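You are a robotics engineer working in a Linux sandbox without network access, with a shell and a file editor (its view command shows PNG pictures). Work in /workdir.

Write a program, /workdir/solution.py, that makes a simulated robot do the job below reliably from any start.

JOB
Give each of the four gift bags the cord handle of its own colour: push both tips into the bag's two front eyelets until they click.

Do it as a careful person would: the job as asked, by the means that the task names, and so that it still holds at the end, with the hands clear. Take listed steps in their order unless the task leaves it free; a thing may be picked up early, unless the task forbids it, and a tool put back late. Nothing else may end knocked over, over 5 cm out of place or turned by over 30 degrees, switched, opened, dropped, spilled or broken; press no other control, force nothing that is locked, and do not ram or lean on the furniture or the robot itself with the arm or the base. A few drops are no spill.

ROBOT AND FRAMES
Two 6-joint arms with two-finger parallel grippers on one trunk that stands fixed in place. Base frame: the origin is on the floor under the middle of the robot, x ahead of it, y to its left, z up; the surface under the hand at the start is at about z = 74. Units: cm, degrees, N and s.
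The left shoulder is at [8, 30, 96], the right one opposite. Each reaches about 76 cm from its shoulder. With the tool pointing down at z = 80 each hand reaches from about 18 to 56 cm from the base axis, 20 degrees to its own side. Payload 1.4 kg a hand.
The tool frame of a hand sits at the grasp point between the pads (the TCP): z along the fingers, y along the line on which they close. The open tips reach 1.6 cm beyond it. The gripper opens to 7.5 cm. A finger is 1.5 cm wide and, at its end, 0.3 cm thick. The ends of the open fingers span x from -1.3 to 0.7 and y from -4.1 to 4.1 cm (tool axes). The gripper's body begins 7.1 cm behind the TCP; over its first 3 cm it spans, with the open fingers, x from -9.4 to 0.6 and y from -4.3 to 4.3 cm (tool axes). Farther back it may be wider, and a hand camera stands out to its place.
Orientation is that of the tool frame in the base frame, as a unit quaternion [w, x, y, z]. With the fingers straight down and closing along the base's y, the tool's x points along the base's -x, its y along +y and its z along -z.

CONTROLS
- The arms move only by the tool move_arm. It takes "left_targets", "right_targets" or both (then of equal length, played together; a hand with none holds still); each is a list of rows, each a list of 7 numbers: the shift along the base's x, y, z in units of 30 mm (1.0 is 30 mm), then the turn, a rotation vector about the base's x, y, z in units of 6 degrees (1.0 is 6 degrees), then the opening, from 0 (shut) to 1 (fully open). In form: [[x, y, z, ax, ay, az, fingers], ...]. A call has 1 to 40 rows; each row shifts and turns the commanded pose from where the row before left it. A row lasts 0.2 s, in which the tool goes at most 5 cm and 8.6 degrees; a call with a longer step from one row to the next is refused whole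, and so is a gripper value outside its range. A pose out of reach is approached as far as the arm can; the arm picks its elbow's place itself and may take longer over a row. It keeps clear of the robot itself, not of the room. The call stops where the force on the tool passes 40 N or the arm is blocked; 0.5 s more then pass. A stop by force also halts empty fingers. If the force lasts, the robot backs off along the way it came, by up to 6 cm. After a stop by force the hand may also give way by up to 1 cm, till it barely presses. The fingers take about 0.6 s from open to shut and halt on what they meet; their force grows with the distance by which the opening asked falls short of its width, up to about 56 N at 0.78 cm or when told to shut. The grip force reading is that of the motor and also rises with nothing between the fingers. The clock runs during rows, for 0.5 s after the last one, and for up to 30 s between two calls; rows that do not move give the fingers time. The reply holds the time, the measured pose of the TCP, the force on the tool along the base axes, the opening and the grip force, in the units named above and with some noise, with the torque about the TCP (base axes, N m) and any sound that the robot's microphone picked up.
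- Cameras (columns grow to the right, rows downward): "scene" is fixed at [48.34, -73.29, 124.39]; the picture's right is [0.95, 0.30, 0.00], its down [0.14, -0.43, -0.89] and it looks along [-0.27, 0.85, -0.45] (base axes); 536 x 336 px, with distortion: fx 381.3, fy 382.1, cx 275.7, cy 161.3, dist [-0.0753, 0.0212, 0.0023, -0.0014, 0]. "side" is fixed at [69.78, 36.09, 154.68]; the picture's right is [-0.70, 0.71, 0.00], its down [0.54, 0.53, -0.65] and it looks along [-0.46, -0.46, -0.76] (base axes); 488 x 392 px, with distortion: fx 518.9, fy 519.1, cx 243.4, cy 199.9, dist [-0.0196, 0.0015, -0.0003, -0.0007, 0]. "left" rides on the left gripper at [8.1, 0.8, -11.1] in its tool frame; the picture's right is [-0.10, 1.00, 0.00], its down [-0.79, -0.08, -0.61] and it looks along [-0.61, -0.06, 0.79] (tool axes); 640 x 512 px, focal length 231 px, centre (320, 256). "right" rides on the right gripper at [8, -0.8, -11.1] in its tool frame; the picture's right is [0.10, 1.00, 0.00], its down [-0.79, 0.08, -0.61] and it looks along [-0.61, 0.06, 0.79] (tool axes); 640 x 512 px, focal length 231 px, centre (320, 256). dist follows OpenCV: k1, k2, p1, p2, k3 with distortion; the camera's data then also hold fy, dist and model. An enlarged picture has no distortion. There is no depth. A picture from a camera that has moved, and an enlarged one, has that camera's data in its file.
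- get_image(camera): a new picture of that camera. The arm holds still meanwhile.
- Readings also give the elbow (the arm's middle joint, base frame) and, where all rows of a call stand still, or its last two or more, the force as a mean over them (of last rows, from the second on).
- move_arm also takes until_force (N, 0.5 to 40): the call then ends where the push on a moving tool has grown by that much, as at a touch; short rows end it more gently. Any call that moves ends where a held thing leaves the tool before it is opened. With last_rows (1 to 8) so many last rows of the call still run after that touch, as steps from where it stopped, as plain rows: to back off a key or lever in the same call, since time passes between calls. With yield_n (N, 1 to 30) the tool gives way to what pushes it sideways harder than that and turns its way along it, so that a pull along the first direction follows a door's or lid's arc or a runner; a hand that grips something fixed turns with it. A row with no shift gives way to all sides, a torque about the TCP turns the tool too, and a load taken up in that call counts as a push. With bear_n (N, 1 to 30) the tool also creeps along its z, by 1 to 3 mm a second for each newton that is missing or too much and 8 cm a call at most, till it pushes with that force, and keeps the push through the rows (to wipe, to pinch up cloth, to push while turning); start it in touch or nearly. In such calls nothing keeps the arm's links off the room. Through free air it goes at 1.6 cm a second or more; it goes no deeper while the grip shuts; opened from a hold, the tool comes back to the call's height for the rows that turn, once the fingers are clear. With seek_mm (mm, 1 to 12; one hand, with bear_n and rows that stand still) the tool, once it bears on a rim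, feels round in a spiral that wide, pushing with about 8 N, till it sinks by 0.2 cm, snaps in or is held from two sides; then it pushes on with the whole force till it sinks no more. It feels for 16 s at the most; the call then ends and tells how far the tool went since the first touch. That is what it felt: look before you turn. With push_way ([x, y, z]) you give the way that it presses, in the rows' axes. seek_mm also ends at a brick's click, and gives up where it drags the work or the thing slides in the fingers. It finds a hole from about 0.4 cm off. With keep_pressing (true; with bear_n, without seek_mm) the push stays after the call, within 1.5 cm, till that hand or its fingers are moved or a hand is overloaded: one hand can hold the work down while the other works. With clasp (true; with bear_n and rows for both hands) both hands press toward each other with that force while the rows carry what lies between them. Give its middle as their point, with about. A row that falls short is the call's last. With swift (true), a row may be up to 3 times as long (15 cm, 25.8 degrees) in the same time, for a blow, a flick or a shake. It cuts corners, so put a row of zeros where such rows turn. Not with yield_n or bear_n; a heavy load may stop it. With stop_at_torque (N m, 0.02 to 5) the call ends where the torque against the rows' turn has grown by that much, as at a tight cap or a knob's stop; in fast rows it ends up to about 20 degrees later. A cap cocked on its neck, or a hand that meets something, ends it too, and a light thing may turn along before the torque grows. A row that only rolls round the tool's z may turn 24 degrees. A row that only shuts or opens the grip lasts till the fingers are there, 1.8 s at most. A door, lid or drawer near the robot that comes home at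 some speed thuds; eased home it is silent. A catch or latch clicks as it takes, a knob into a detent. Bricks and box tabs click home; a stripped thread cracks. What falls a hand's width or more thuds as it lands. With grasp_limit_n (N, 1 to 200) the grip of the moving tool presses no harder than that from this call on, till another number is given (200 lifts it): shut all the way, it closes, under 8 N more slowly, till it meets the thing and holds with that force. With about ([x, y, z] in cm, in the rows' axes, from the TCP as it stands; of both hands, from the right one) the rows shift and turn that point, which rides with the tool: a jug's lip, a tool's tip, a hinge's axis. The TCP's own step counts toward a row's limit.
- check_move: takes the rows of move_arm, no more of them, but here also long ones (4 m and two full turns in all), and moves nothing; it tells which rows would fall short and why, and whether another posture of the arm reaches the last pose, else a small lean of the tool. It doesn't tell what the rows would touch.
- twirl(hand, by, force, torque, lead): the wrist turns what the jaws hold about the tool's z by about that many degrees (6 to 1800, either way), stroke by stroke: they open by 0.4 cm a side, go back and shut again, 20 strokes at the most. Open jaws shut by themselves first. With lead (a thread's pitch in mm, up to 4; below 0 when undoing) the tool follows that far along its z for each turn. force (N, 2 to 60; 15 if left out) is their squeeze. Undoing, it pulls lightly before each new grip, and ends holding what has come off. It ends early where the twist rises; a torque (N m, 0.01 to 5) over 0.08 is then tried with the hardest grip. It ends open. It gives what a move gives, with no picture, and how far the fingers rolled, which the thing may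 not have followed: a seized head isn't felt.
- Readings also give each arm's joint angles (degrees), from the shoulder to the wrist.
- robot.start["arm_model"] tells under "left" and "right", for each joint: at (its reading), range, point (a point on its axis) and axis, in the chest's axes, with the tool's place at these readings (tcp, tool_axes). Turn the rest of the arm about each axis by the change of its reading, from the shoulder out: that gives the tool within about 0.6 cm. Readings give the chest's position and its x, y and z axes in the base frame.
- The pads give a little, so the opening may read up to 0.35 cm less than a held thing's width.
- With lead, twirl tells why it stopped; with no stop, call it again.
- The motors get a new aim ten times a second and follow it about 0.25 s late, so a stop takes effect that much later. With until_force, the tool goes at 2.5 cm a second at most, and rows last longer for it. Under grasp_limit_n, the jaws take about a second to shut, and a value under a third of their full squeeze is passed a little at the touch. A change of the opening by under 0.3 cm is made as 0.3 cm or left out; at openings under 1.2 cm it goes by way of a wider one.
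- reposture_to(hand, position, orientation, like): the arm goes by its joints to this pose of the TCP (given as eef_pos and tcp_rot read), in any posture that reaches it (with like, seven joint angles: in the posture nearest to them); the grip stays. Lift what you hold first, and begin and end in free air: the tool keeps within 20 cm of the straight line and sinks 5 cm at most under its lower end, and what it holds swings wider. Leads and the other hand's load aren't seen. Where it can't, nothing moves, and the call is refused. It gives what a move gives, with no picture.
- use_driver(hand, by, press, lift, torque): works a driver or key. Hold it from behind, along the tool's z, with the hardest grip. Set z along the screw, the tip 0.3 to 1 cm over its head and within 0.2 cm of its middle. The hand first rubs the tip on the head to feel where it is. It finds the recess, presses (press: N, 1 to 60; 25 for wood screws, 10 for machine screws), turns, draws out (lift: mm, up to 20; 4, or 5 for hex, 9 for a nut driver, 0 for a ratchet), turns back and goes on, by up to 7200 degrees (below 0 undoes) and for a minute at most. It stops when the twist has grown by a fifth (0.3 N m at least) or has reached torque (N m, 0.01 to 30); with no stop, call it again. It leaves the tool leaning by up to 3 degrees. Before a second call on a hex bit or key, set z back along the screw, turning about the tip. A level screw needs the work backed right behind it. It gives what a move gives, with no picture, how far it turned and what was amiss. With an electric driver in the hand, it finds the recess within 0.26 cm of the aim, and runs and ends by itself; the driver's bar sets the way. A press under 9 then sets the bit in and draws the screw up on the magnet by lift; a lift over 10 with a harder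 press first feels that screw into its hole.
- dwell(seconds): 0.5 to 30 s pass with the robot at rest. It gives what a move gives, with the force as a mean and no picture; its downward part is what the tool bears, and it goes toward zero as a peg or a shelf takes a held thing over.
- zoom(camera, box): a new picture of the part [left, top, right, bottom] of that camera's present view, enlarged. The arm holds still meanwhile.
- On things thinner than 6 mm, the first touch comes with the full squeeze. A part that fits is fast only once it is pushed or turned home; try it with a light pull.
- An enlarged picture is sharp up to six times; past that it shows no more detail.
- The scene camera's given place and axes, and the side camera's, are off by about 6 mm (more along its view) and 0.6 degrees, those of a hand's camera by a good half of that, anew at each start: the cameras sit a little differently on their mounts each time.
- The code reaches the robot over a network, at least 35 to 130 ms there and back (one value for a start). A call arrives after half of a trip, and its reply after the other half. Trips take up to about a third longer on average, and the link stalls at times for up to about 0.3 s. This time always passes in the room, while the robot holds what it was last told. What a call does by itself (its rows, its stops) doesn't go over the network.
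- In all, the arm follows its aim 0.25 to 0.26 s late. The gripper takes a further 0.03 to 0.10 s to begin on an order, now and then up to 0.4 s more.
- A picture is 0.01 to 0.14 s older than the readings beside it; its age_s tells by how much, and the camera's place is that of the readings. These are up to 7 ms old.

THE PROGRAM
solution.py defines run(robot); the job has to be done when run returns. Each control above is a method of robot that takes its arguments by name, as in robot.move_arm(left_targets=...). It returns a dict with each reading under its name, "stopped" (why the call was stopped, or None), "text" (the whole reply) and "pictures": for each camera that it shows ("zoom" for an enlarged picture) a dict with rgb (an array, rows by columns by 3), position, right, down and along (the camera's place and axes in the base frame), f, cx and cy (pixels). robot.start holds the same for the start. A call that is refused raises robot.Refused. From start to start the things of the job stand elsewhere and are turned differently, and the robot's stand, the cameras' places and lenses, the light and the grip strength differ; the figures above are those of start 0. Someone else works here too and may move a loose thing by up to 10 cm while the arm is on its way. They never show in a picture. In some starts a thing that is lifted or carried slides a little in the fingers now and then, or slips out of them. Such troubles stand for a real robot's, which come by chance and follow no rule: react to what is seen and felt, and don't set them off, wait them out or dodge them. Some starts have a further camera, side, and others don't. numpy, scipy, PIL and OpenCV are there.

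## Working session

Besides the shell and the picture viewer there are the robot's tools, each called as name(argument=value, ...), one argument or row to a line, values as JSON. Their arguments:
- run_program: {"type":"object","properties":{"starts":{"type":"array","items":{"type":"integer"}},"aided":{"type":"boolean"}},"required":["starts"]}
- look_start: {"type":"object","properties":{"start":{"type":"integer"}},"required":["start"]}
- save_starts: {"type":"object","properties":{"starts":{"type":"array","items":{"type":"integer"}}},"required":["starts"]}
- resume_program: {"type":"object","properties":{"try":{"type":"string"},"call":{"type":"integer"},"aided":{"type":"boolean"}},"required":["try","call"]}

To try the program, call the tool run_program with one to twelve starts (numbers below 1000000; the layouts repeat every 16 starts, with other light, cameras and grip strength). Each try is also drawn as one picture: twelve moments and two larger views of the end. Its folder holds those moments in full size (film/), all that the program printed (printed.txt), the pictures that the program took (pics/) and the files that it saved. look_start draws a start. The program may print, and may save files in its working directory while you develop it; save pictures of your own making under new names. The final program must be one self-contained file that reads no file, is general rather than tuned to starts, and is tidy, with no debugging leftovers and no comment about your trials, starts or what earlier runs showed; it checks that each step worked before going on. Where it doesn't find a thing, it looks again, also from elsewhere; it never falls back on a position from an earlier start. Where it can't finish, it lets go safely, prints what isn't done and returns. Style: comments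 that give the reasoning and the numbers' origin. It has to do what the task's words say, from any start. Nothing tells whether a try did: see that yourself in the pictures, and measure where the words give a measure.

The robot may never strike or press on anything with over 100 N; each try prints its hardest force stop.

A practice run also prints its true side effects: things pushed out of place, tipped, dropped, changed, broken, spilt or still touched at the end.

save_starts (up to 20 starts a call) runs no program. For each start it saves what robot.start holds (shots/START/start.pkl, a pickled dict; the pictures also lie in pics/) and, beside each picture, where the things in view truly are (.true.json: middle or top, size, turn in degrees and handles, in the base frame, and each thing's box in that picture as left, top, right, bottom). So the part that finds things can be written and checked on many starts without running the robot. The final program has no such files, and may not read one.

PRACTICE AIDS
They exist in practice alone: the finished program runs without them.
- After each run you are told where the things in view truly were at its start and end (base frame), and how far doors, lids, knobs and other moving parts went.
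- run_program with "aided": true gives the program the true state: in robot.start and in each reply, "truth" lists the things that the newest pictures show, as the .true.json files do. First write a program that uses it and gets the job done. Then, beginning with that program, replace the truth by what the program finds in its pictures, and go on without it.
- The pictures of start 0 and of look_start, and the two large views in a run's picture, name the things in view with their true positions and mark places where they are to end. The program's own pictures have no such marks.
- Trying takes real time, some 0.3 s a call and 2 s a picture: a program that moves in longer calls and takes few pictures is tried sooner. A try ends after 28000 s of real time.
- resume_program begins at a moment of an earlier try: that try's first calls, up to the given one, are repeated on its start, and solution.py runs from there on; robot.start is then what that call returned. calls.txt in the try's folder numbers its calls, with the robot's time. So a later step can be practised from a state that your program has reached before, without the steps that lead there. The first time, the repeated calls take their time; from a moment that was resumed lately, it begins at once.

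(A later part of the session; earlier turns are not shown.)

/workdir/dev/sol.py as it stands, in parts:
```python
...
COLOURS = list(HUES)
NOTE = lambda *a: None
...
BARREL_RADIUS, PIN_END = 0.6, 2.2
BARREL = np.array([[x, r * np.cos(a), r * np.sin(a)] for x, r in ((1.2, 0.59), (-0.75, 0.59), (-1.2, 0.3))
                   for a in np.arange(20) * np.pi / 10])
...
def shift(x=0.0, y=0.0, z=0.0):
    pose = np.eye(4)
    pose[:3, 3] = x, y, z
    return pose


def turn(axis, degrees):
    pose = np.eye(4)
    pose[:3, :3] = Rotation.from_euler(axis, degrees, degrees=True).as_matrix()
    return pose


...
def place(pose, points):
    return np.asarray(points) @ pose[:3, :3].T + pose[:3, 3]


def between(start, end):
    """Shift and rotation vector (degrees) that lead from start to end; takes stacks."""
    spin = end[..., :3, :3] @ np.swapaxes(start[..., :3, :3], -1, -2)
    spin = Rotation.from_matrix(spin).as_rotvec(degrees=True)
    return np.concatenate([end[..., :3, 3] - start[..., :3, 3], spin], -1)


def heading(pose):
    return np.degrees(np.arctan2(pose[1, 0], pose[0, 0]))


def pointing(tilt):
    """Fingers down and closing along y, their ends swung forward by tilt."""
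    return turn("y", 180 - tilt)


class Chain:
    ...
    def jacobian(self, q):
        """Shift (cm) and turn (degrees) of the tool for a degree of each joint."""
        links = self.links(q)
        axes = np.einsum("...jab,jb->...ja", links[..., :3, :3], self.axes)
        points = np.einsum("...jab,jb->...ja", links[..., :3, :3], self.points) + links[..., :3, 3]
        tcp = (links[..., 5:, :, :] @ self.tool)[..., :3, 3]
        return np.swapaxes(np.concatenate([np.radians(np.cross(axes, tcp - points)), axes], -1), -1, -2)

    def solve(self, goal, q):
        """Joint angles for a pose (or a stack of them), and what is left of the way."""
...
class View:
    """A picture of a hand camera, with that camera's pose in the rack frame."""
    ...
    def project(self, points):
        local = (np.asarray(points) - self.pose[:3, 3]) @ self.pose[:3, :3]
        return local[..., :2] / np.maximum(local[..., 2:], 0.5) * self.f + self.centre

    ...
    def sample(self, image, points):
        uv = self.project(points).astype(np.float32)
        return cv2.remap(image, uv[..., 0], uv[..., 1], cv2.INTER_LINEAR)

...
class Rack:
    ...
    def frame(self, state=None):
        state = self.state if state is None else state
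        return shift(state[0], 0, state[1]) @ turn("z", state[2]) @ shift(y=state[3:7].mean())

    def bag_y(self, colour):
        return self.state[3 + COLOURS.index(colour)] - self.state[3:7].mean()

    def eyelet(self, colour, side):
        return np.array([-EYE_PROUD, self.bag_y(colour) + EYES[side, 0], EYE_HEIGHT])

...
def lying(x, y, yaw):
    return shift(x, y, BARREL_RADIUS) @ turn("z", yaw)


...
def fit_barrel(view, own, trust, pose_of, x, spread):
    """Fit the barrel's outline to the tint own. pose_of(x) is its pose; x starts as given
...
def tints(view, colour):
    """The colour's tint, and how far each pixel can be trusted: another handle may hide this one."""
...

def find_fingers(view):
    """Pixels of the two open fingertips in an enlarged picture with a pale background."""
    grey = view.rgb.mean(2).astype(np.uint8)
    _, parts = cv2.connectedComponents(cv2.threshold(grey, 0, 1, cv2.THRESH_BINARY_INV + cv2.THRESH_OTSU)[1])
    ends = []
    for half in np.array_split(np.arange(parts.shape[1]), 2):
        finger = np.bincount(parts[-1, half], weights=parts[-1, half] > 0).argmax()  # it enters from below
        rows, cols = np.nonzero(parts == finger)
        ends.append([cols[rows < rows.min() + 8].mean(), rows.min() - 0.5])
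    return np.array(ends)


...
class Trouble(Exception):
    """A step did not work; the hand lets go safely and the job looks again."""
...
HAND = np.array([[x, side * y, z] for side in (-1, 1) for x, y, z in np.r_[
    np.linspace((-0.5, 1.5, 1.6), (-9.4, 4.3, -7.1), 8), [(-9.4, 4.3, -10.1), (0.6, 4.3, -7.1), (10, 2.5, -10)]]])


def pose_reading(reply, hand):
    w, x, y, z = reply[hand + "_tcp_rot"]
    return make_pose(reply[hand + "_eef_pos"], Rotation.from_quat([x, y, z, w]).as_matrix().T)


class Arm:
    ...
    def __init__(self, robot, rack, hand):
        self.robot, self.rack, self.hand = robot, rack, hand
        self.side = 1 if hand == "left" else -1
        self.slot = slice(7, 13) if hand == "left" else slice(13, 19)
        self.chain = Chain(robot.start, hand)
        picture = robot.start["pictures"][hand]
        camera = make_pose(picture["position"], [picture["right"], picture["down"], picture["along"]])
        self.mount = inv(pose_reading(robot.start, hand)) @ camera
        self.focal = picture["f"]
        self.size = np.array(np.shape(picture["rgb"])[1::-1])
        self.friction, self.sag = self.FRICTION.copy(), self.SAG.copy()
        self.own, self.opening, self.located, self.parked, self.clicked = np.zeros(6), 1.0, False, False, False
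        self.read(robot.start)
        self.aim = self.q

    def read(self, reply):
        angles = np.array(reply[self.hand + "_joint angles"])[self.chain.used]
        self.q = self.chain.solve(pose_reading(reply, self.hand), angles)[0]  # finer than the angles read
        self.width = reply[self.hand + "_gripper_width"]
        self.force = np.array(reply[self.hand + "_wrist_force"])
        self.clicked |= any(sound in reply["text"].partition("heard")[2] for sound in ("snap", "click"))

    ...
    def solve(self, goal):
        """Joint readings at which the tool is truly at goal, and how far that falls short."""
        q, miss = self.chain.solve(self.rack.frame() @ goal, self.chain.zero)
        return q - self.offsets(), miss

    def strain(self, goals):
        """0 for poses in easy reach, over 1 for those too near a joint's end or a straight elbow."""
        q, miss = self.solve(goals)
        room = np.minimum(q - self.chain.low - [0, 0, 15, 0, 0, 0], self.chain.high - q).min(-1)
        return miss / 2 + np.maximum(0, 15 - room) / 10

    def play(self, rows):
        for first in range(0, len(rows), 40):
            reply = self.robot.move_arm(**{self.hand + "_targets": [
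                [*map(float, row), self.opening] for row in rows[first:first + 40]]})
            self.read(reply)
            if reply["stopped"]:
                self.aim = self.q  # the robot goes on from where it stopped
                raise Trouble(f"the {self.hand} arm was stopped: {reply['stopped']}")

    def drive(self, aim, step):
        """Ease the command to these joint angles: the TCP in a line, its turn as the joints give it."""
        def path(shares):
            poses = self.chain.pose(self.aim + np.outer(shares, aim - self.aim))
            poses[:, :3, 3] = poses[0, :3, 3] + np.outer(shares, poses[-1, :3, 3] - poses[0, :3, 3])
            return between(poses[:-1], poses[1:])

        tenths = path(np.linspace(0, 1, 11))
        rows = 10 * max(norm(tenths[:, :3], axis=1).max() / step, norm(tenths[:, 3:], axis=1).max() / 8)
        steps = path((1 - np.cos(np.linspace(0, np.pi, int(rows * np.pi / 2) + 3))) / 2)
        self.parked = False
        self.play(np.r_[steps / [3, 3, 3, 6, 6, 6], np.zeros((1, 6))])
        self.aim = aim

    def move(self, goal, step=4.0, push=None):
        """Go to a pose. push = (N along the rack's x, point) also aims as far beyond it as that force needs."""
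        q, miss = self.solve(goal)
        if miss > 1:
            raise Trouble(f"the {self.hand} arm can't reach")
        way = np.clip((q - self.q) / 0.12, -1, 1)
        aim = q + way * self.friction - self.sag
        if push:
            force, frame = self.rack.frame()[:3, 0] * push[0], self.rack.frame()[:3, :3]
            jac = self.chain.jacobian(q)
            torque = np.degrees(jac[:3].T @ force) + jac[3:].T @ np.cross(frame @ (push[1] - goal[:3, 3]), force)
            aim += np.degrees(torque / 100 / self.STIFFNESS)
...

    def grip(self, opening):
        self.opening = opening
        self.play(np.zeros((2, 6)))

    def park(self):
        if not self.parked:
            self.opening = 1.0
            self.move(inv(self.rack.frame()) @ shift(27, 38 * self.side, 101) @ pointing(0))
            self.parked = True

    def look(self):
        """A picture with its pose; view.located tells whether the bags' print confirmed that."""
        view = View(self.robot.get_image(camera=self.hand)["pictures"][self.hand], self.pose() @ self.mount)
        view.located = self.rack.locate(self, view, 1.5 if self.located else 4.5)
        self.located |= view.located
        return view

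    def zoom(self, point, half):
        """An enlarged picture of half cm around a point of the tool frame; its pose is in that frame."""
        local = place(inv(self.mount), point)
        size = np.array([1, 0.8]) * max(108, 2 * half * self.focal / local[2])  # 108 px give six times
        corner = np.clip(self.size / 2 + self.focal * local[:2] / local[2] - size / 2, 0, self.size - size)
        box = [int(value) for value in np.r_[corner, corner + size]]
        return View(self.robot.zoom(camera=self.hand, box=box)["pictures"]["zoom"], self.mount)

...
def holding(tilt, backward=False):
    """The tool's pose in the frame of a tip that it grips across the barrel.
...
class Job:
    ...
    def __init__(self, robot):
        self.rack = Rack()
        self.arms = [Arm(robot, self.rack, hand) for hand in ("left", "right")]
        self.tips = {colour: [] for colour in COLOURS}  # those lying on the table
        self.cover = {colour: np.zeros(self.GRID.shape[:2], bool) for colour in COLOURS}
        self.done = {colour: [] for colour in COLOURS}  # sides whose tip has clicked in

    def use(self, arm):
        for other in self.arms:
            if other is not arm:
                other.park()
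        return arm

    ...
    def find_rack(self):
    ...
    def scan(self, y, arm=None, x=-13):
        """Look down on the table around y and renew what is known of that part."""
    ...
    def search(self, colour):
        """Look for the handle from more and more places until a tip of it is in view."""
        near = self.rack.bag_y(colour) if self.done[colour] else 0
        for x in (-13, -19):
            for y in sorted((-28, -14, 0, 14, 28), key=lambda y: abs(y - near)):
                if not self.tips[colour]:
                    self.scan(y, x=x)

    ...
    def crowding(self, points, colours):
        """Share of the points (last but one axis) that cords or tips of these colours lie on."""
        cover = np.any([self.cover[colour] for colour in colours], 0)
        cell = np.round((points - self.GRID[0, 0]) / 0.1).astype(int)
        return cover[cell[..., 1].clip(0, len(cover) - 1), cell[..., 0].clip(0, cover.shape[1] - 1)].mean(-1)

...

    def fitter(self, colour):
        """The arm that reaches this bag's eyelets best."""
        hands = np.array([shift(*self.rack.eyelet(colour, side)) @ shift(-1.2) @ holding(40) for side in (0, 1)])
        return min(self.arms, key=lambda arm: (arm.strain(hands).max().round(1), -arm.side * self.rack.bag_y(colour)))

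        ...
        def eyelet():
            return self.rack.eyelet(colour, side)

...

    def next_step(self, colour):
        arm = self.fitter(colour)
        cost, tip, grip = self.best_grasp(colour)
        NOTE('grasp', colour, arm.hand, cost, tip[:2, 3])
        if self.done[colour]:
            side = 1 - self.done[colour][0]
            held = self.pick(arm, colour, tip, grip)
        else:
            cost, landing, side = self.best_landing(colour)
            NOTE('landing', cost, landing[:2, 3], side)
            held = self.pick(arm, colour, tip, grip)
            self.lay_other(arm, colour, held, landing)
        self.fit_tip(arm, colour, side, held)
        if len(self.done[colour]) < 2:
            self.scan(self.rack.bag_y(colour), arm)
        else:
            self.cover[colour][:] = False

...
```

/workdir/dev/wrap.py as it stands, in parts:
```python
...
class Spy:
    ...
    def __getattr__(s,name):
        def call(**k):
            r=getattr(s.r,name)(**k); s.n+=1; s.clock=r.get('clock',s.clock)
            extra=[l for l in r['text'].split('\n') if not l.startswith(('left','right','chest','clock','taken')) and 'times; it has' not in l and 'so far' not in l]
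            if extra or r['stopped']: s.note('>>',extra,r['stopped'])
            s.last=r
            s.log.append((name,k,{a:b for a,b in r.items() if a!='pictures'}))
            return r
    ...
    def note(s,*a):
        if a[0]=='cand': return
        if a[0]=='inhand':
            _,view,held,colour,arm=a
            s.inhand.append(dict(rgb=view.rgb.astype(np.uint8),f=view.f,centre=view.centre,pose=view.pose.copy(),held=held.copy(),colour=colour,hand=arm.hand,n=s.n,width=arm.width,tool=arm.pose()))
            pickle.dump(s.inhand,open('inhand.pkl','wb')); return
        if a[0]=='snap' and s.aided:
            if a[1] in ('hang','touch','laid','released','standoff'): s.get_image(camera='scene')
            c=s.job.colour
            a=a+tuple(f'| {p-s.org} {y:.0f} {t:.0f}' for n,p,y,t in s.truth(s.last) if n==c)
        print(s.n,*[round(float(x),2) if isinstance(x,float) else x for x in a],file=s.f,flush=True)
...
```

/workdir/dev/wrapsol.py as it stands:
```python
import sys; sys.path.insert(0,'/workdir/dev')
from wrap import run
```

View /workdir/tmp/m.png

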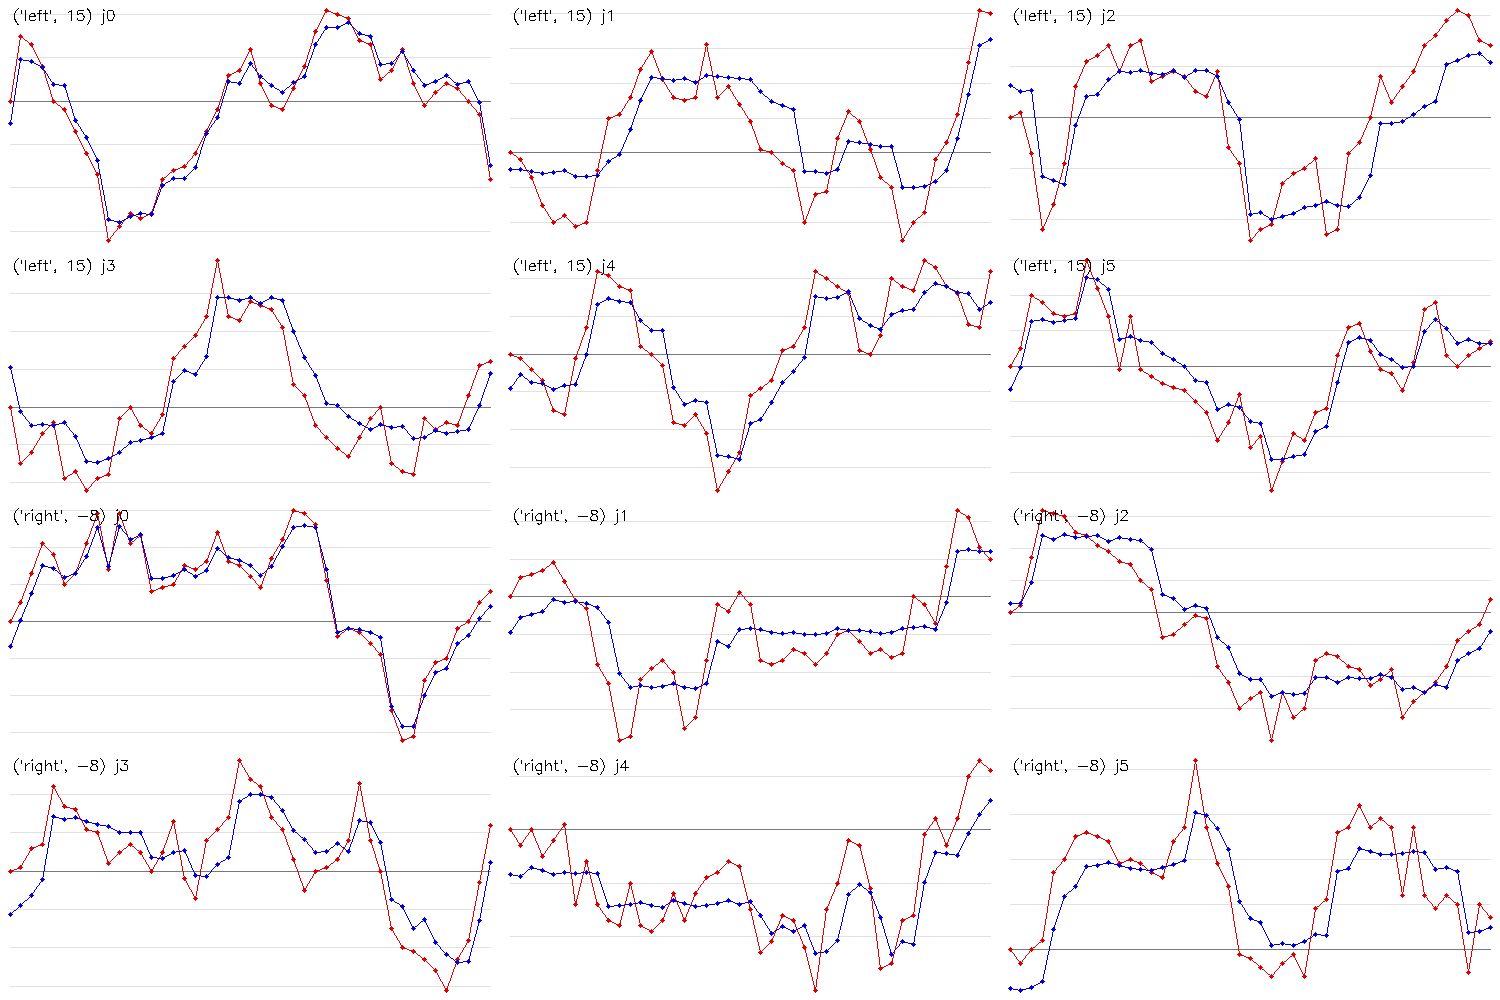

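```bash
cd /workdir; cat > dev/probe.py <<'E'
import sys,pickle
sys.path.insert(0,'/workdir/dev')
import numpy as np
from sol import *
def run(robot):
    job=Job(robot); arm=job.arms[0]
    print(robot.start['arm_model']['left']['range'])
    arm.move(inv(job.rack.frame())@shift(36,15,80)@pointing(40))
    def go(dx,n):
        r=robot.move_arm(left_targets=[[dx/3/n,0,0,0,0,0,1.0]]*n+[[0,0,0,0,0,0,1.0]]*2)
        print(r['left_eef_pos'],r['stopped'],[l for l in r['text'].split('\n') if not l.startswith(('left_','right_','chest','clock'))])
    go(0,1); go(-10,8); go(4,4); go(6,6); go(0,1)
    r=robot.check_move(left_targets=[[0.1,0,0,0,0,0,1.0]]); print(r.keys())
E
cat > solution.py <<'E'
import sys; sys.path.insert(0,'/workdir/dev')
from probe import run
E
```

```text
(no output)
```

run_program(
  starts=[0],
)

```text
start 0: the program ran to its end; ended at 11 s after 7 calls; force stops 0; side effects: none; picture: runs/017_start0/film.png
truly, at the start (base frame, cm): red cord handle middle [30.5, -12.9, 74.3]; red handle tip middle [36.1, -8.9, 74.6], turned -76.0 degrees; red handle tip middle [37.3, -13.7, 74.6], turned -76.0 degrees; yellow cord handle middle [27.4, 8.7, 74.3]; yellow handle tip middle [34.3, 8.7, 74.6], turned -111.0 degrees; yellow handle tip middle [32.5, 4.1, 74.6], turned -111.0 degrees; blue cord handle middle [33.6, -21.2, 74.3]; blue handle tip middle [40.4, -19.6, 74.6], turned -98.0 degrees; blue handle tip middle [39.7, -24.6, 74.6], turned -98.0 degrees; green cord handle middle [32.6, -1.6, 74.3]; green handle tip middle [38.0, 2.7, 74.6], turned -73.0 degrees; green handle tip middle [39.5, -2.1, 74.6], turned -73.0 degrees; bridge middle [39.5, 34.2, 74.6], turned -90.0 degrees; bridge middle [39.5, 39.8, 74.6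], turned -90.0 degrees; feed plate middle [47.5, 26.5, 75.3], turned 0.0 degrees; bearing block middle [37.3, 46.8, 75.3], turned -90.0 degrees
truly, at the end (base frame, cm): red cord handle middle [30.5, -12.9, 74.3]; red handle tip middle [36.1, -8.9, 74.6], turned -76.0 degrees; red handle tip middle [37.3, -13.7, 74.6], turned -76.0 degrees; yellow cord handle middle [27.4, 8.7, 74.3]; yellow handle tip middle [34.3, 8.7, 74.6], turned -111.0 degrees; yellow handle tip middle [32.5, 4.1, 74.6], turned -111.0 degrees; blue cord handle middle [33.6, -21.2, 74.3]; blue handle tip middle [40.4, -19.6, 74.6], turned -98.0 degrees; blue handle tip middle [39.7, -24.6, 74.6], turned -98.0 degrees; green cord handle middle [32.6, -1.6, 74.3]; green handle tip middle [38.0, 2.7, 74.6], turned -73.0 degrees; green handle tip middle [39.5, -2.1, 74.6], turned -73.0 degrees; feed plate middle [47.5, 26.5, 75.3], turned 0.0 degrees; bridge middle [39.5, 34.2, 74.6], turned -90.0 degrees; side cheek middle [55.0, 35.0, 78.1], turned -90.0 degrees; bridge middle [39.5, 39.8, 74.6], turned -90.0 degrees
[[-148.0, 173.0], [-88.0, 118.0], [0.0, 0.0], [2.0, 175.0], [-88.0, 88.0], [2.0, 178.0], [-118.0, 118.0]]
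[36.13, 14.85, 80.07] None ["left joints allow a turn about the tool's z of: [150.0, -90.0]"]
[32.22, 14.96, 79.14] None ["left hand out of reach, approached as far as the arm can: row 4 (row 4: the arm would meet the robot's body; short by 1.3 cm and 0.0 degrees)", "left joints allow a turn about the tool's z of: [160.0, -80.0]"]
[35.53, 15.59, 79.43] None ["left joints allow a turn about the tool's z of: [150.0, -90.0]"]
[42.07, 15.11, 79.87] None ["left joints allow a turn about the tool's z of: [140.0, -90.0]"]
[42.08, 15.11, 79.87] None ["left joints allow a turn about the tool's z of: [140.0, -90.0]"]
dict_keys(['stopped', 'text', 'every row is in reach', 'pictures'])
```

```bash
cd /workdir; cp dev/wrapsol.py solution.py; cat > tmp/inh.py <<'E'
import sys,pickle,glob
sys.path.insert(0,'dev')
import numpy as np,cv2,sol
from sol import *
np.set_printoptions(precision=2,suppress=True,linewidth=200)
def load(pats):
    out=[]
    for p in pats:
        for f in sorted(glob.glob(f'runs/{p}/inhand.pkl')):
            for d in pickle.load(open(f,'rb')):
                v=View.__new__(View); v.rgb=d['rgb'].astype(np.float32); v.f=d['f']; v.centre=d['centre']; v.pose=d['pose']; d['view']=v; d['f']=f.split('/')[1]; out.append(d)
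    return out
if __name__=='__main__':
    ims=[]
    for d in load(sys.argv[1:]):
        v=d['view']; held=d['held']
        new,x,wrong,own,trust=sol.measure_held(v,d['colour'],held,True)
        e=place(inv(held)@new,[PIN_END,0,0])-[PIN_END,0,0]
        print(d['f'],d['n'],d['hand'],d['colour'],x,round(wrong,2),'pin',e)
        im=d['rgb'].copy(); im[trust<0.5]=im[trust<0.5]*0.6+[50,0,50]
        for P,c in ((held,(255,255,0)),(new,(255,0,0))):
            h=cv2.convexHull((v.project(place(P,BARREL))*16).astype(np.int32)); cv2.polylines(im,[h],True,c,1,cv2.LINE_AA,4)
        c=v.project(held[:3,3]).astype(int); sl=(slice(c[1]-130,c[1]+130),slice(c[0]-110,c[0]+110))
        ims.append(im[sl])
    while len(ims)%7: ims.append(0*ims[0])
    cv2.imwrite('tmp/m.png',np.vstack([np.hstack(ims[i:i+7]) for i in range(0,len(ims),7)])[...,::-1])
E
python3 - <<'E'
s=open('/workdir/dev/sol.py').read()
s=s.replace('''def find_fingers(view):''','''def measure_held(view, colour, held, dev=False):
    """The pose of a tip in the fingers, from an enlarged picture against the wall; None if it isn't there.

    The barrel's top mirrors the wall and looks grey, so here it is whatever differs from the wall.
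    """
    wall = np.median(view.sample(view.rgb, [[[0, 0, z] for z in np.linspace(-2.5, -1, 9)]])[0], 0)
    contrast = norm(view.rgb / wall - 1, axis=2)
    own = np.minimum(1, contrast / np.maximum(0.3, cv2.dilate(contrast, np.ones((7, 7)))))
    # The fingers differ from the wall too: leave out all but the gap between them.
    trust = np.ones(own.shape, np.float32)
    for side in (-1, 1):
        finger = [[x, side * y, z] for y in (0.45, 1.2) for x, z in ((0.65, 1.7), (-0.7, 1.7), (0.65, -2), (-4, -2))]
        cv2.fillConvexPoly(trust, cv2.convexHull(view.project(finger).astype(np.int32)), 0)

    def pose_of(x):
        return held @ shift(*x[:3]) @ turn("yz", x[3:])

    x, wrong = fit_barrel(view, own, trust, pose_of, [0] * 5, [0.3, 0.1, 0.3, 8, 1.5])
    NOTE('held', x, wrong)
    if dev: return pose_of(x), x, wrong, own, trust
    return pose_of(x) if wrong < 0.2 else None


def find_fingers(view):''')
open('/workdir/dev/sol.py','w').write(s)
E
python3 tmp/inh.py '015*'
```

```text
015_start0 34 right green [-5.3  -0.34  1.28 -6.31 -0.6 ] 0.05 pin [-5.31 -0.36  1.52]
015_start0 66 right green [ -3.83  -0.08   0.58 -19.98  -0.8 ] 0.14 pin [-3.96 -0.11  1.33]
015_start2 35 right green [-0.02  0.01 -0.02 -1.66 -0.64] 0.0 pin [-0.02 -0.01  0.05]
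```

View /workdir/tmp/m.png

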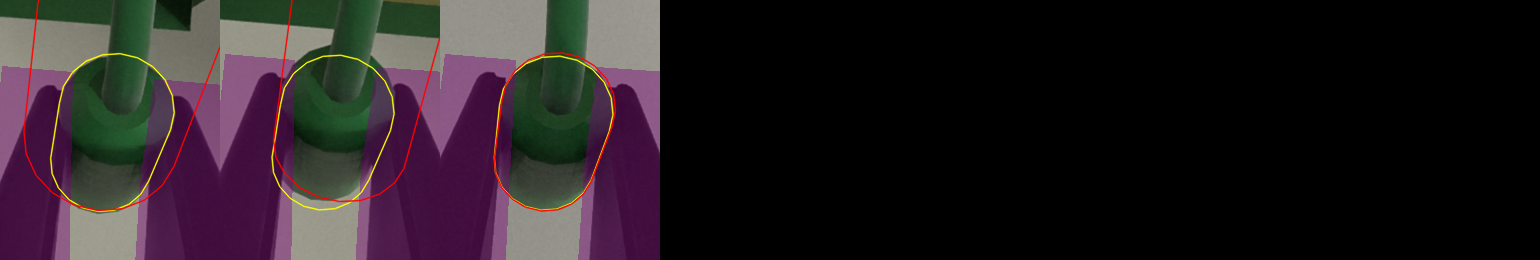

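```bash
cd /workdir; python3 - <<'E'
s=open('dev/sol.py').read()
a=s.index("    def strain(self, goals):"); b=s.index("    def grip(self, opening):")
s=s[:a]+'''    def strain(self, goals):
        """0 for poses in easy reach, over 1 too near a joint's end, a straight elbow or the robot's body."""
        q, miss = self.solve(goals)
        room = np.minimum(q - self.chain.low - [0, 0, 15, 0, 0, 0], self.chain.high - q).min(-1)
        camera = (self.chain.pose(q) @ self.mount)[..., :3, 3]
        clear = np.maximum(camera[..., 0] - BODY_FRONT, camera[..., 2] - BODY_TOP)
        return miss / 2 + np.maximum(0, 15 - room) / 10 + np.maximum(0, 2.5 - clear) / 1.5

    def play(self, rows):
        for first in range(0, len(rows), 40):
            reply = self.robot.move_arm(**{self.hand + "_targets": [
                [*map(float, row), self.opening] for row in rows[first:first + 40]]})
            self.read(reply)
            if reply["stopped"] or "out of reach" in reply["text"]:
                self.aim = self.q  # the robot goes on from where it stopped
                raise Trouble(f"the {self.hand} arm didn't get through its move")

    def drive(self, aim, step):
        """Ease the command to these joint angles: the TCP in a line, its turn as the joints give it."""
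        def path(shares):
            poses = self.chain.pose(self.aim + np.outer(shares, aim - self.aim))
            poses[:, :3, 3] = poses[0, :3, 3] + np.outer(shares, poses[-1, :3, 3] - poses[0, :3, 3])
            return between(poses[:-1], poses[1:])

        tenths = path(np.linspace(0, 1, 11))
        rows = 10 * max(norm(tenths[:, :3], axis=1).max() / step, norm(tenths[:, 3:], axis=1).max() / 8)
        steps = path((1 - np.cos(np.linspace(0, np.pi, int(rows * np.pi / 2) + 3))) / 2)
        self.parked = False
        self.play(np.r_[steps / [3, 3, 3, 6, 6, 6], np.zeros((1, 6))])
        self.aim = aim

    def point_rates(self, q, point):
        """How far (cm, rack frame) a degree of each joint shifts a point given in the tool frame."""
        jac, lever = self.chain.jacobian(q), self.chain.pose(q)[:3, :3] @ point
        return self.rack.frame()[:3, :3].T @ (jac[:3] + np.cross(np.radians(jac[3:].T), lever).T)

    def move(self, goal, step=4.0, push=None):
        """Go to a pose. push = (N along the rack's x, point in the tool frame) aims as far beyond as that needs."""
        q, miss = self.solve(goal)
        if miss > 1:
            raise Trouble(f"the {self.hand} arm can't reach")
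        way = np.clip((q - self.q) / 0.12, -1, 1)
        aim = q + way * self.friction - self.sag
        if push:
            torque = push[0] * np.degrees(self.point_rates(q, push[1])[0]) / 100
            aim += np.degrees(torque / self.STIFFNESS)
        near = norm(between(self.pose(), goal)[:3]) < 8  # on a longer way a joint may turn round
        self.drive(aim, step)
        short = q - self.q
        NOTE('move', self.hand, goal[:3, 3], between(self.pose(), goal), short, way, self.force)
        if push is None and near and goal[2, 3] > 2:
            # In free air what is left over tells how this joint's friction and sag differ.
            short = np.clip(short, -1.5, 1.5)
            self.friction = np.clip(self.friction + 0.25 * short * way, 0.1, 2)
            self.sag -= 0.35 * short * np.abs(way)

    def nudge(self, point, step):
        """Shift a point of the tool frame by step = (y, z) with the wrist alone.

        Every joint starts with a jerk of about 0.3 degrees: 2 mm at the shoulder, under 1 mm here.
        """
        wrist, aim = slice(3, 5), self.aim.copy()
        change = np.linalg.solve(self.point_rates(self.q, point)[1:, wrist], step)
        rest = (self.q - self.sag)[wrist]
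        lag = np.maximum(self.friction[wrist], np.sign(change) * (aim[wrist] - rest))
        aim[wrist] = np.where(np.abs(change) > 0.15, rest + change + np.sign(change) * lag, aim[wrist])
        self.drive(aim, 1)

'''+s[b:]
s=s.replace('''def pose_reading(reply, hand):''','''# The robot keeps a hand's camera before or above these faces of its body (base frame, found with check_move).
BODY_FRONT, BODY_TOP = 19.0, 86.0


def pose_reading(reply, hand):''').replace("(10, 2.5, -10)]]])\n\n\n# The robot keeps","(10, 2.5, -10)]]])\n# The robot keeps")
a=s.index("    def fitter(self, colour):")
s=s[:a]+'''    def free_sides(self, colour):
        return [side for side in (0, 1) if side not in self.done[colour]]

    def fitters(self, colour):
        """(arm, cost) for each arm that reaches this bag's free eyelets."""
        hands = np.array([shift(*self.rack.eyelet(colour, side)) @ shift(x) @ holding(40)
                          for side in self.free_sides(colour) for x in (-1.2, -5)])
        costs = [(arm, arm.strain(hands).max()) for arm in self.arms]
        return [(arm, cost) for arm, cost in costs if cost < 0.6] or [min(costs, key=lambda c: c[1])]

    def grasps(self, arm, colour, grips):
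        """(cost, tip, grip) for each of these grips on each lying tip; over 1 it can't be done."""
        jaws = [[x, side * y, 0] for x in np.linspace(-1, 1, 9) for y in np.linspace(1, 1.7, 4) for side in (-1, 1)]
        options = [(tip, grip) for tip in self.tips[colour] for grip in grips]
        hands = np.array([tip @ grip for tip, grip in options])
        costs = np.maximum(self.cost(arm, hands), self.cost(arm, shift(z=4) @ hands))
        return [(cost + min(0.6, 3 * self.crowding(place(tip, jaws), COLOURS)) * (cost < 1) * (1 - cost), tip, grip)
                for cost, (tip, grip) in zip(costs, options)]

    def best_grasp(self, colour):
        """(cost, arm, tip, grip): the easiest way to take a tip so that it can go straight in, or None."""
        options = [(cost + reach + 0.1 * arm.parked + 0.1 * (index % len(self.TILTS)), arm, tip, grip)
                   for arm, reach in self.fitters(colour) for index, (cost, tip, grip)
                   in enumerate(self.grasps(arm, colour, [holding(tilt) for tilt in self.TILTS])) if cost < 1]
        return min(options, key=lambda option: option[0], default=None)

    def clutter(self, tips, colour, leaving=None):
        """How much is in the way around these places for a tip: other handles, and this one's other tip."""
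        around = [[x, y, 0] for x in np.linspace(-4, 3, 29) for y in np.linspace(-2.2, 2.2, 19)]
        others = [other for other in COLOURS if other != colour]
        costs = np.array([8 * self.crowding(place(tip, around), others) for tip in tips])
        for other in self.tips[colour]:
            if other is not leaving:
                costs += np.maximum(0, 5 - norm(tips[:, :2, 3] - other[:2, 3], axis=1))
        return costs

    def best_landing(self, arm, colour):
        """(cost, pose, first eyelet): a free place for the second tip while the first goes in."""
        places = [(x, way * y, int(way < 0)) for x in (-8.5, -10, -11.5) for y in (0, 2, 3, 4, 5, 6, 7) for way in (-1, 1)]
        tips = np.array([lying(x, self.rack.bag_y(colour) + y, 0) for x, y, _ in places])
        costs = self.cost(arm, tips @ holding(40)) + arm.strain(shift(5, 0, self.HANG + 3) @ tips @ holding(40))
        costs += [abs(x + 10) / 10 + abs(abs(y) - 4) / 15 for x, y, _ in places]
        known, self.tips[colour] = self.tips[colour], []
        costs += self.clutter(tips, colour)
        self.tips[colour] = known
        return costs.min(), tips[costs.argmin()], places[costs.argmin()][2]

    def best_place(self, arm, colour, grip, start):
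        """(cost, pose): where this arm can put a tip down so that it is then easy to take for fitting."""
        middle, span = (self.rack.bag_y(colour), 7) if self.done[colour] else (start[1, 3], 18)
        tips = np.array([lying(x, middle + y, yaw) for x in (-8, -10, -12) for y in np.linspace(-span, span, 13)
                         for yaw in (-90, -45, -20, 0, 20, 45, 90)])
        later = np.min([self.cost(fitter, tips @ holding(40)) + reach for fitter, reach in self.fitters(colour)], 0)
        now = np.maximum(self.cost(arm, tips @ grip), self.cost(arm, shift(z=4) @ tips @ grip))
        costs = now + 20 * (now > 1) + np.minimum(2 * later, 4 + later / 10) + self.clutter(tips, colour, start)
        costs += norm(tips[:, :2, 3] - start[:2, 3], axis=1) / 25 + [abs(heading(tip)) / 150 for tip in tips]
        return costs.min(), tips[costs.argmin()]

    def best_shift(self, colour):
        """(cost, arm, tip, grip, place) for moving a tip that can't be fitted from where it lies."""
        grips = [holding(tilt, backward) for tilt in (40, 25, 10, -5) for backward in (False, True)]
        options = []
        for arm in self.arms:
            for cost, tip, grip in sorted(self.grasps(arm, colour, grips), key=lambda option: option[0])[:4]:
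                if cost < 1:
                    more, spot = self.best_place(arm, colour, grip, tip)
                    options.append((cost + more, arm, tip, grip, spot))
        return min((option for option in options if option[0] < 20), key=lambda option: option[0], default=None)

    # ---- handling

    def pick(self, arm, colour, tip, grip):
        """Take a lying tip; arm.held is then its pose in the tool frame."""
        self.use(arm).opening = self.READY
        arm.move(shift(z=4) @ tip @ grip)
        arm.look()
        view = arm.zoom(place(inv(arm.pose()), tip[:3, 3]), 4.5)
        view.pose = arm.pose() @ arm.mount
        # From so low the bearing tells more of the hand's height than of the tip's distance.
        x, wrong = fit_barrel(view, *tints(view, colour), lambda x: tip @ shift(*x[:3]) @ turn("z", x[3]),
                              [0, 0, 0, 0], [0.15, 0.5, 0.2, 5])
        NOTE('hover', x, wrong)
        self.tips[colour] = [other for other in self.tips[colour] if other is not tip]
        if wrong > 0.3 or norm(x[:3]) > 0.9:
            raise Trouble(f"the {colour} tip no longer lies where it was seen")
        goal = tip @ shift(*x[:3]) @ turn("z", x[3]) @ grip
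        arm.move(shift(z=1.2) @ goal, 2)
        for _ in range(3):
            arm.move(goal, 1)
            if norm(between(arm.pose(), goal)[:2]) < 0.15:
                break
        arm.held = inv(grip)  # the fingers centre and straighten the barrel as they shut
        arm.held[[0, 2], 3] = (inv(arm.pose()) @ goal @ inv(grip))[[0, 2], 3]
        arm.grip(0)
        NOTE('shut', arm.width)
        self.check_grip(arm, colour)
        self.carry(arm, colour, shift(-0.5, 0, 4) @ arm.pose() @ arm.held)

    def check_grip(self, arm, colour):
        if not 0.8 < arm.width < 1.25:  # the pads give, so the 1.2 cm barrel reads about 1.05
            raise Trouble(f"the {arm.hand} hand doesn't hold the {colour} tip")

    def carry(self, arm, colour, pose, step=2.0):
        arm.move(pose @ inv(arm.held), step)
        self.check_grip(arm, colour)

    def put_down(self, arm, colour, spot, grip):
        """Lay the held tip on the table, with the hand as it is for that grip."""
        arm.move(shift(z=4) @ spot @ grip, 2)
        arm.move(shift(z=0.3) @ spot @ grip, 1)
        arm.grip(self.READY)
        arm.held = None
        arm.move(shift(z=5) @ spot @ grip, 2)

    def lay_other(self, arm, colour, landing):
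        """Lift the handle until its other tip hangs, and lay that down with its pin toward the bags."""
        x, y = landing[:2, 3]
        above = x + PIN_END + 3  # the cord leaves the held tip backward and hangs 3 cm behind it
        # Straight up drags the cord least; a stretched arm has to turn and start on its way.
        start = arm.pose()[1, 3]
        ways = [(share, yaw) for share in (0, 0.15, 0.3, 0.5, 1) for yaw in (0, -20, 20, -40, 40)]
        tops = np.array([shift(-7, start + share * (y - start), self.HANG + 3) @ turn("z", yaw) for share, yaw in ways])
        costs = 3 * arm.strain(tops @ inv(arm.held)) + [share + abs(yaw) / 200 for share, yaw in ways]
        self.tips[colour], self.cover[colour][:] = [], False
        self.carry(arm, colour, tops[costs.argmin()], 3)
        self.carry(arm, colour, shift(above, y, self.HANG + 3))
        NOTE('snap', 'hang')
        self.carry(arm, colour, shift(above, y, self.HANG), 1)
        self.carry(arm, colour, shift(above - 6, y, self.HANG - 6), 1)
        self.tips[colour] = [landing]
        NOTE('snap', 'laid')

    def fit_tip(self, arm, colour, side):
        """Bring the held tip's pin to the eyelet by sight and push it in until it clicks."""
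        def tip_at(depth, lean=np.eye(4)):
            return shift(*self.rack.eyelet(colour, side)) @ shift(depth) @ lean @ shift(-PIN_END)

        def pin():
            return place(arm.held, [PIN_END, 0, 0])

        def pin_off():
            return place(arm.pose(), pin()) - self.rack.eyelet(colour, side)

        def press(depth, force, roll=0):
            arm.move(tip_at(depth, turn("x", roll)) @ inv(arm.held), 2, (force, pin()))

        for aside in ((0, 0), (0, 0), (0, 0.2), (0, -0.2), (0.2, 0), (-0.2, 0)):
            # Before its own bag the tip wouldn't stand out, so it is measured against the wall.
            self.carry(arm, colour, shift(z=5) @ tip_at(-4, turn("y", -24)))
            view = arm.zoom(arm.held[:3, 3], 3.4)
            NOTE('inhand', view, arm.held, colour, arm)
            held = measure_held(view, colour, arm.held)
            if held is None:
                raise Trouble(f"the {colour} tip doesn't sit well in the fingers")
            arm.held = held @ shift(0, *aside)
            for gap in (2, 1, 0.4):
                self.carry(arm, colour, tip_at(-gap))
                if gap != 1:
                    located = arm.look().located
                NOTE('servo', located, pin_off())
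            NOTE('snap', 'standoff')
            arm.clicked = False
            press(0.1, 0)
            for _ in range(4):
                NOTE('snap', 'contact', pin_off())
                if norm(pin_off()[1:]) > 0.07:
                    arm.nudge(pin(), -pin_off()[1:])
                else:
                    break
            for depth, force in ((0.4, 3), (0.7, 8), (1, 13)):
                press(depth, force)
                NOTE('snap', 'push', force, pin_off(), arm.clicked)
            arm.look()
            NOTE('snap', 'seen', pin_off(), arm.clicked)
            if pin_off()[0] > 0.2 and norm(pin_off()[1:]) < 0.45:
                for count in range(16):
                    if not arm.clicked:
                        force = min(20, 14 + count // 2 * 2)
                        press(1, force, 8 * (-1) ** count)
                        NOTE('snap', 'push', force, pin_off(), arm.clicked)
            if arm.clicked:
                self.done[colour].append(side)
                press(1, force)
                press(1, 2)
                arm.grip(self.READY)
                arm.held = None
                arm.move(shift(-4, 0, 4) @ arm.pose(), 2)
                NOTE('snap', 'released')
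                return
            press(-0.5, 0)
            self.carry(arm, colour, tip_at(-3))
        raise Trouble(f"the {colour} tip didn't click")

    def advance(self, colour):
        """Fit one tip of this handle, or move one to where it can be fitted from."""
        self.search(colour)
        if not self.tips[colour]:
            raise Trouble(f"no {colour} tip is to be seen")
        grasp = self.best_grasp(colour)
        if grasp is None:
            plan = self.best_shift(colour)
            if plan is None:
                self.tips[colour] = []
                raise Trouble(f"no {colour} tip is in reach")
            cost, arm, tip, grip, spot = plan
            NOTE('shift', colour, arm.hand, cost, tip[:2, 3], heading(tip), spot[:2, 3], heading(spot))
            self.pick(arm, colour, tip, grip)
            self.put_down(arm, colour, spot, grip)
            self.scan(spot[1, 3], arm)
            return
        cost, arm, tip, grip = grasp
        NOTE('grasp', colour, arm.hand, cost, tip[:2, 3], heading(tip))
        if self.done[colour]:
            self.pick(arm, colour, tip, grip)
            self.fit_tip(arm, colour, self.free_sides(colour)[0])
            self.cover[colour][:] = False
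        else:
            cost, landing, side = self.best_landing(arm, colour)
            NOTE('landing', cost, landing[:2, 3], side)
            self.pick(arm, colour, tip, grip)
            self.lay_other(arm, colour, landing)
            self.fit_tip(arm, colour, side)
            self.scan(landing[1, 3], arm)

    def let_go(self, colour):
        """After a failed step: lay down what is still held, lift the hand and look at the table anew."""
        for arm in self.arms:
            if not arm.parked:
                pose = arm.pose()
                if arm.held is not None and arm.width > 0.8 and pose[2, 3] > 3:
                    arm.move(shift(min(0, -7 - pose[0, 3])) @ pose, 2)
                    self.put_down(arm, colour, self.best_place(arm, colour, holding(40), pose)[1], holding(40))
                else:
                    arm.grip(self.READY)
                    arm.held = None
                    arm.move(shift(min(0, -7 - pose[0, 3]), 0, max(0, 6 - pose[2, 3])) @ pose, 2)
                self.tips[colour] = []
                self.scan(np.clip(arm.pose()[1, 3], -28, 28), arm)

    def urgency(self, colour):
        """Lower goes first: a handle that is half fitted, then the easiest."""
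        grasp = self.best_grasp(colour) if self.tips[colour] else None
        cost = grasp[0] + self.best_landing(grasp[1], colour)[0] if grasp else 4
        return cost - 6 * len(self.done[colour]) + 2 * self.setbacks[colour]

    def work(self):
        self.find_rack()
        for _ in range(40):
            todo = [colour for colour in COLOURS if len(self.done[colour]) < 2 and self.setbacks[colour] < 3]
            if not todo:
                break
            colour = min(todo, key=self.urgency)
            try:
                self.advance(colour)
            except Trouble as trouble:
                print(f"{trouble}; looking again")
                NOTE('snap', 'trouble', trouble)
                self.setbacks[colour] += 1
                self.let_go(colour)


def run(robot):
    job = Job(robot)
    job.work()
    for arm in job.arms:
        arm.park()
'''
s=s.replace("""        self.done = {colour: [] for colour in COLOURS}  # sides whose tip has clicked in
""","""        self.done = {colour: [] for colour in COLOURS}  # sides whose tip has clicked in
        self.setbacks = dict.fromkeys(COLOURS, 0)
""")
s=s.replace("""        self.read(robot.start)
""","""        self.held = None  # the pose of a tip in the tool frame
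        self.read(robot.start)
""")
s=s.replace("    return pose_of(x) if wrong < 0.2 else None","    return pose_of(x) if wrong < 0.2 and abs(x[0]) < 1.2 else None")
open('dev/sol.py','w').write(s)
s=open('dev/wrap.py').read()
s=s.replace("next_step","advance")
s=s.replace("""if not l.startswith(('left','right','chest','clock','taken'))""","""if not l.startswith(('left_','right_','left joints','right joints','chest','clock','taken'))""")
s=s.replace("if a[1] in ('hang','touch','laid','released','standoff'): s.get_image(camera='scene')","if a[1] in ('laid','released','trouble'): s.get_image(camera='scene')")
s=s.replace("""        if a[0]=='cand': return
""","""        if a[0]=='cand': return
        if a[0]=='scan': a=a[:3]+(' '.join(c[0]+':'+','.join('(%.1f %.1f %.0f)'%tuple(t) for t in T) for c,T in a[3].items()),)
""")
open('dev/wrap.py','w').write(s)
E
grep -n "def scan" -A8 dev/sol.py; python3 -c "
import sys; sys.path.insert(0,'dev'); import wrap"
```

```text
656:    def scan(self, y, arm=None, x=-13):
657-        """Look down on the table around y and renew what is known of that part."""
658-        goal = shift(x, y, 17.5) @ pointing(10)
659-        arm = arm or min(self.arms, key=lambda arm: arm.strain(goal) + 0.3 * arm.parked)
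660-        self.use(arm).opening = 1.0
661-        arm.move(goal)
662-        view = arm.look()
663-
664-        def in_view(points, margin):
```

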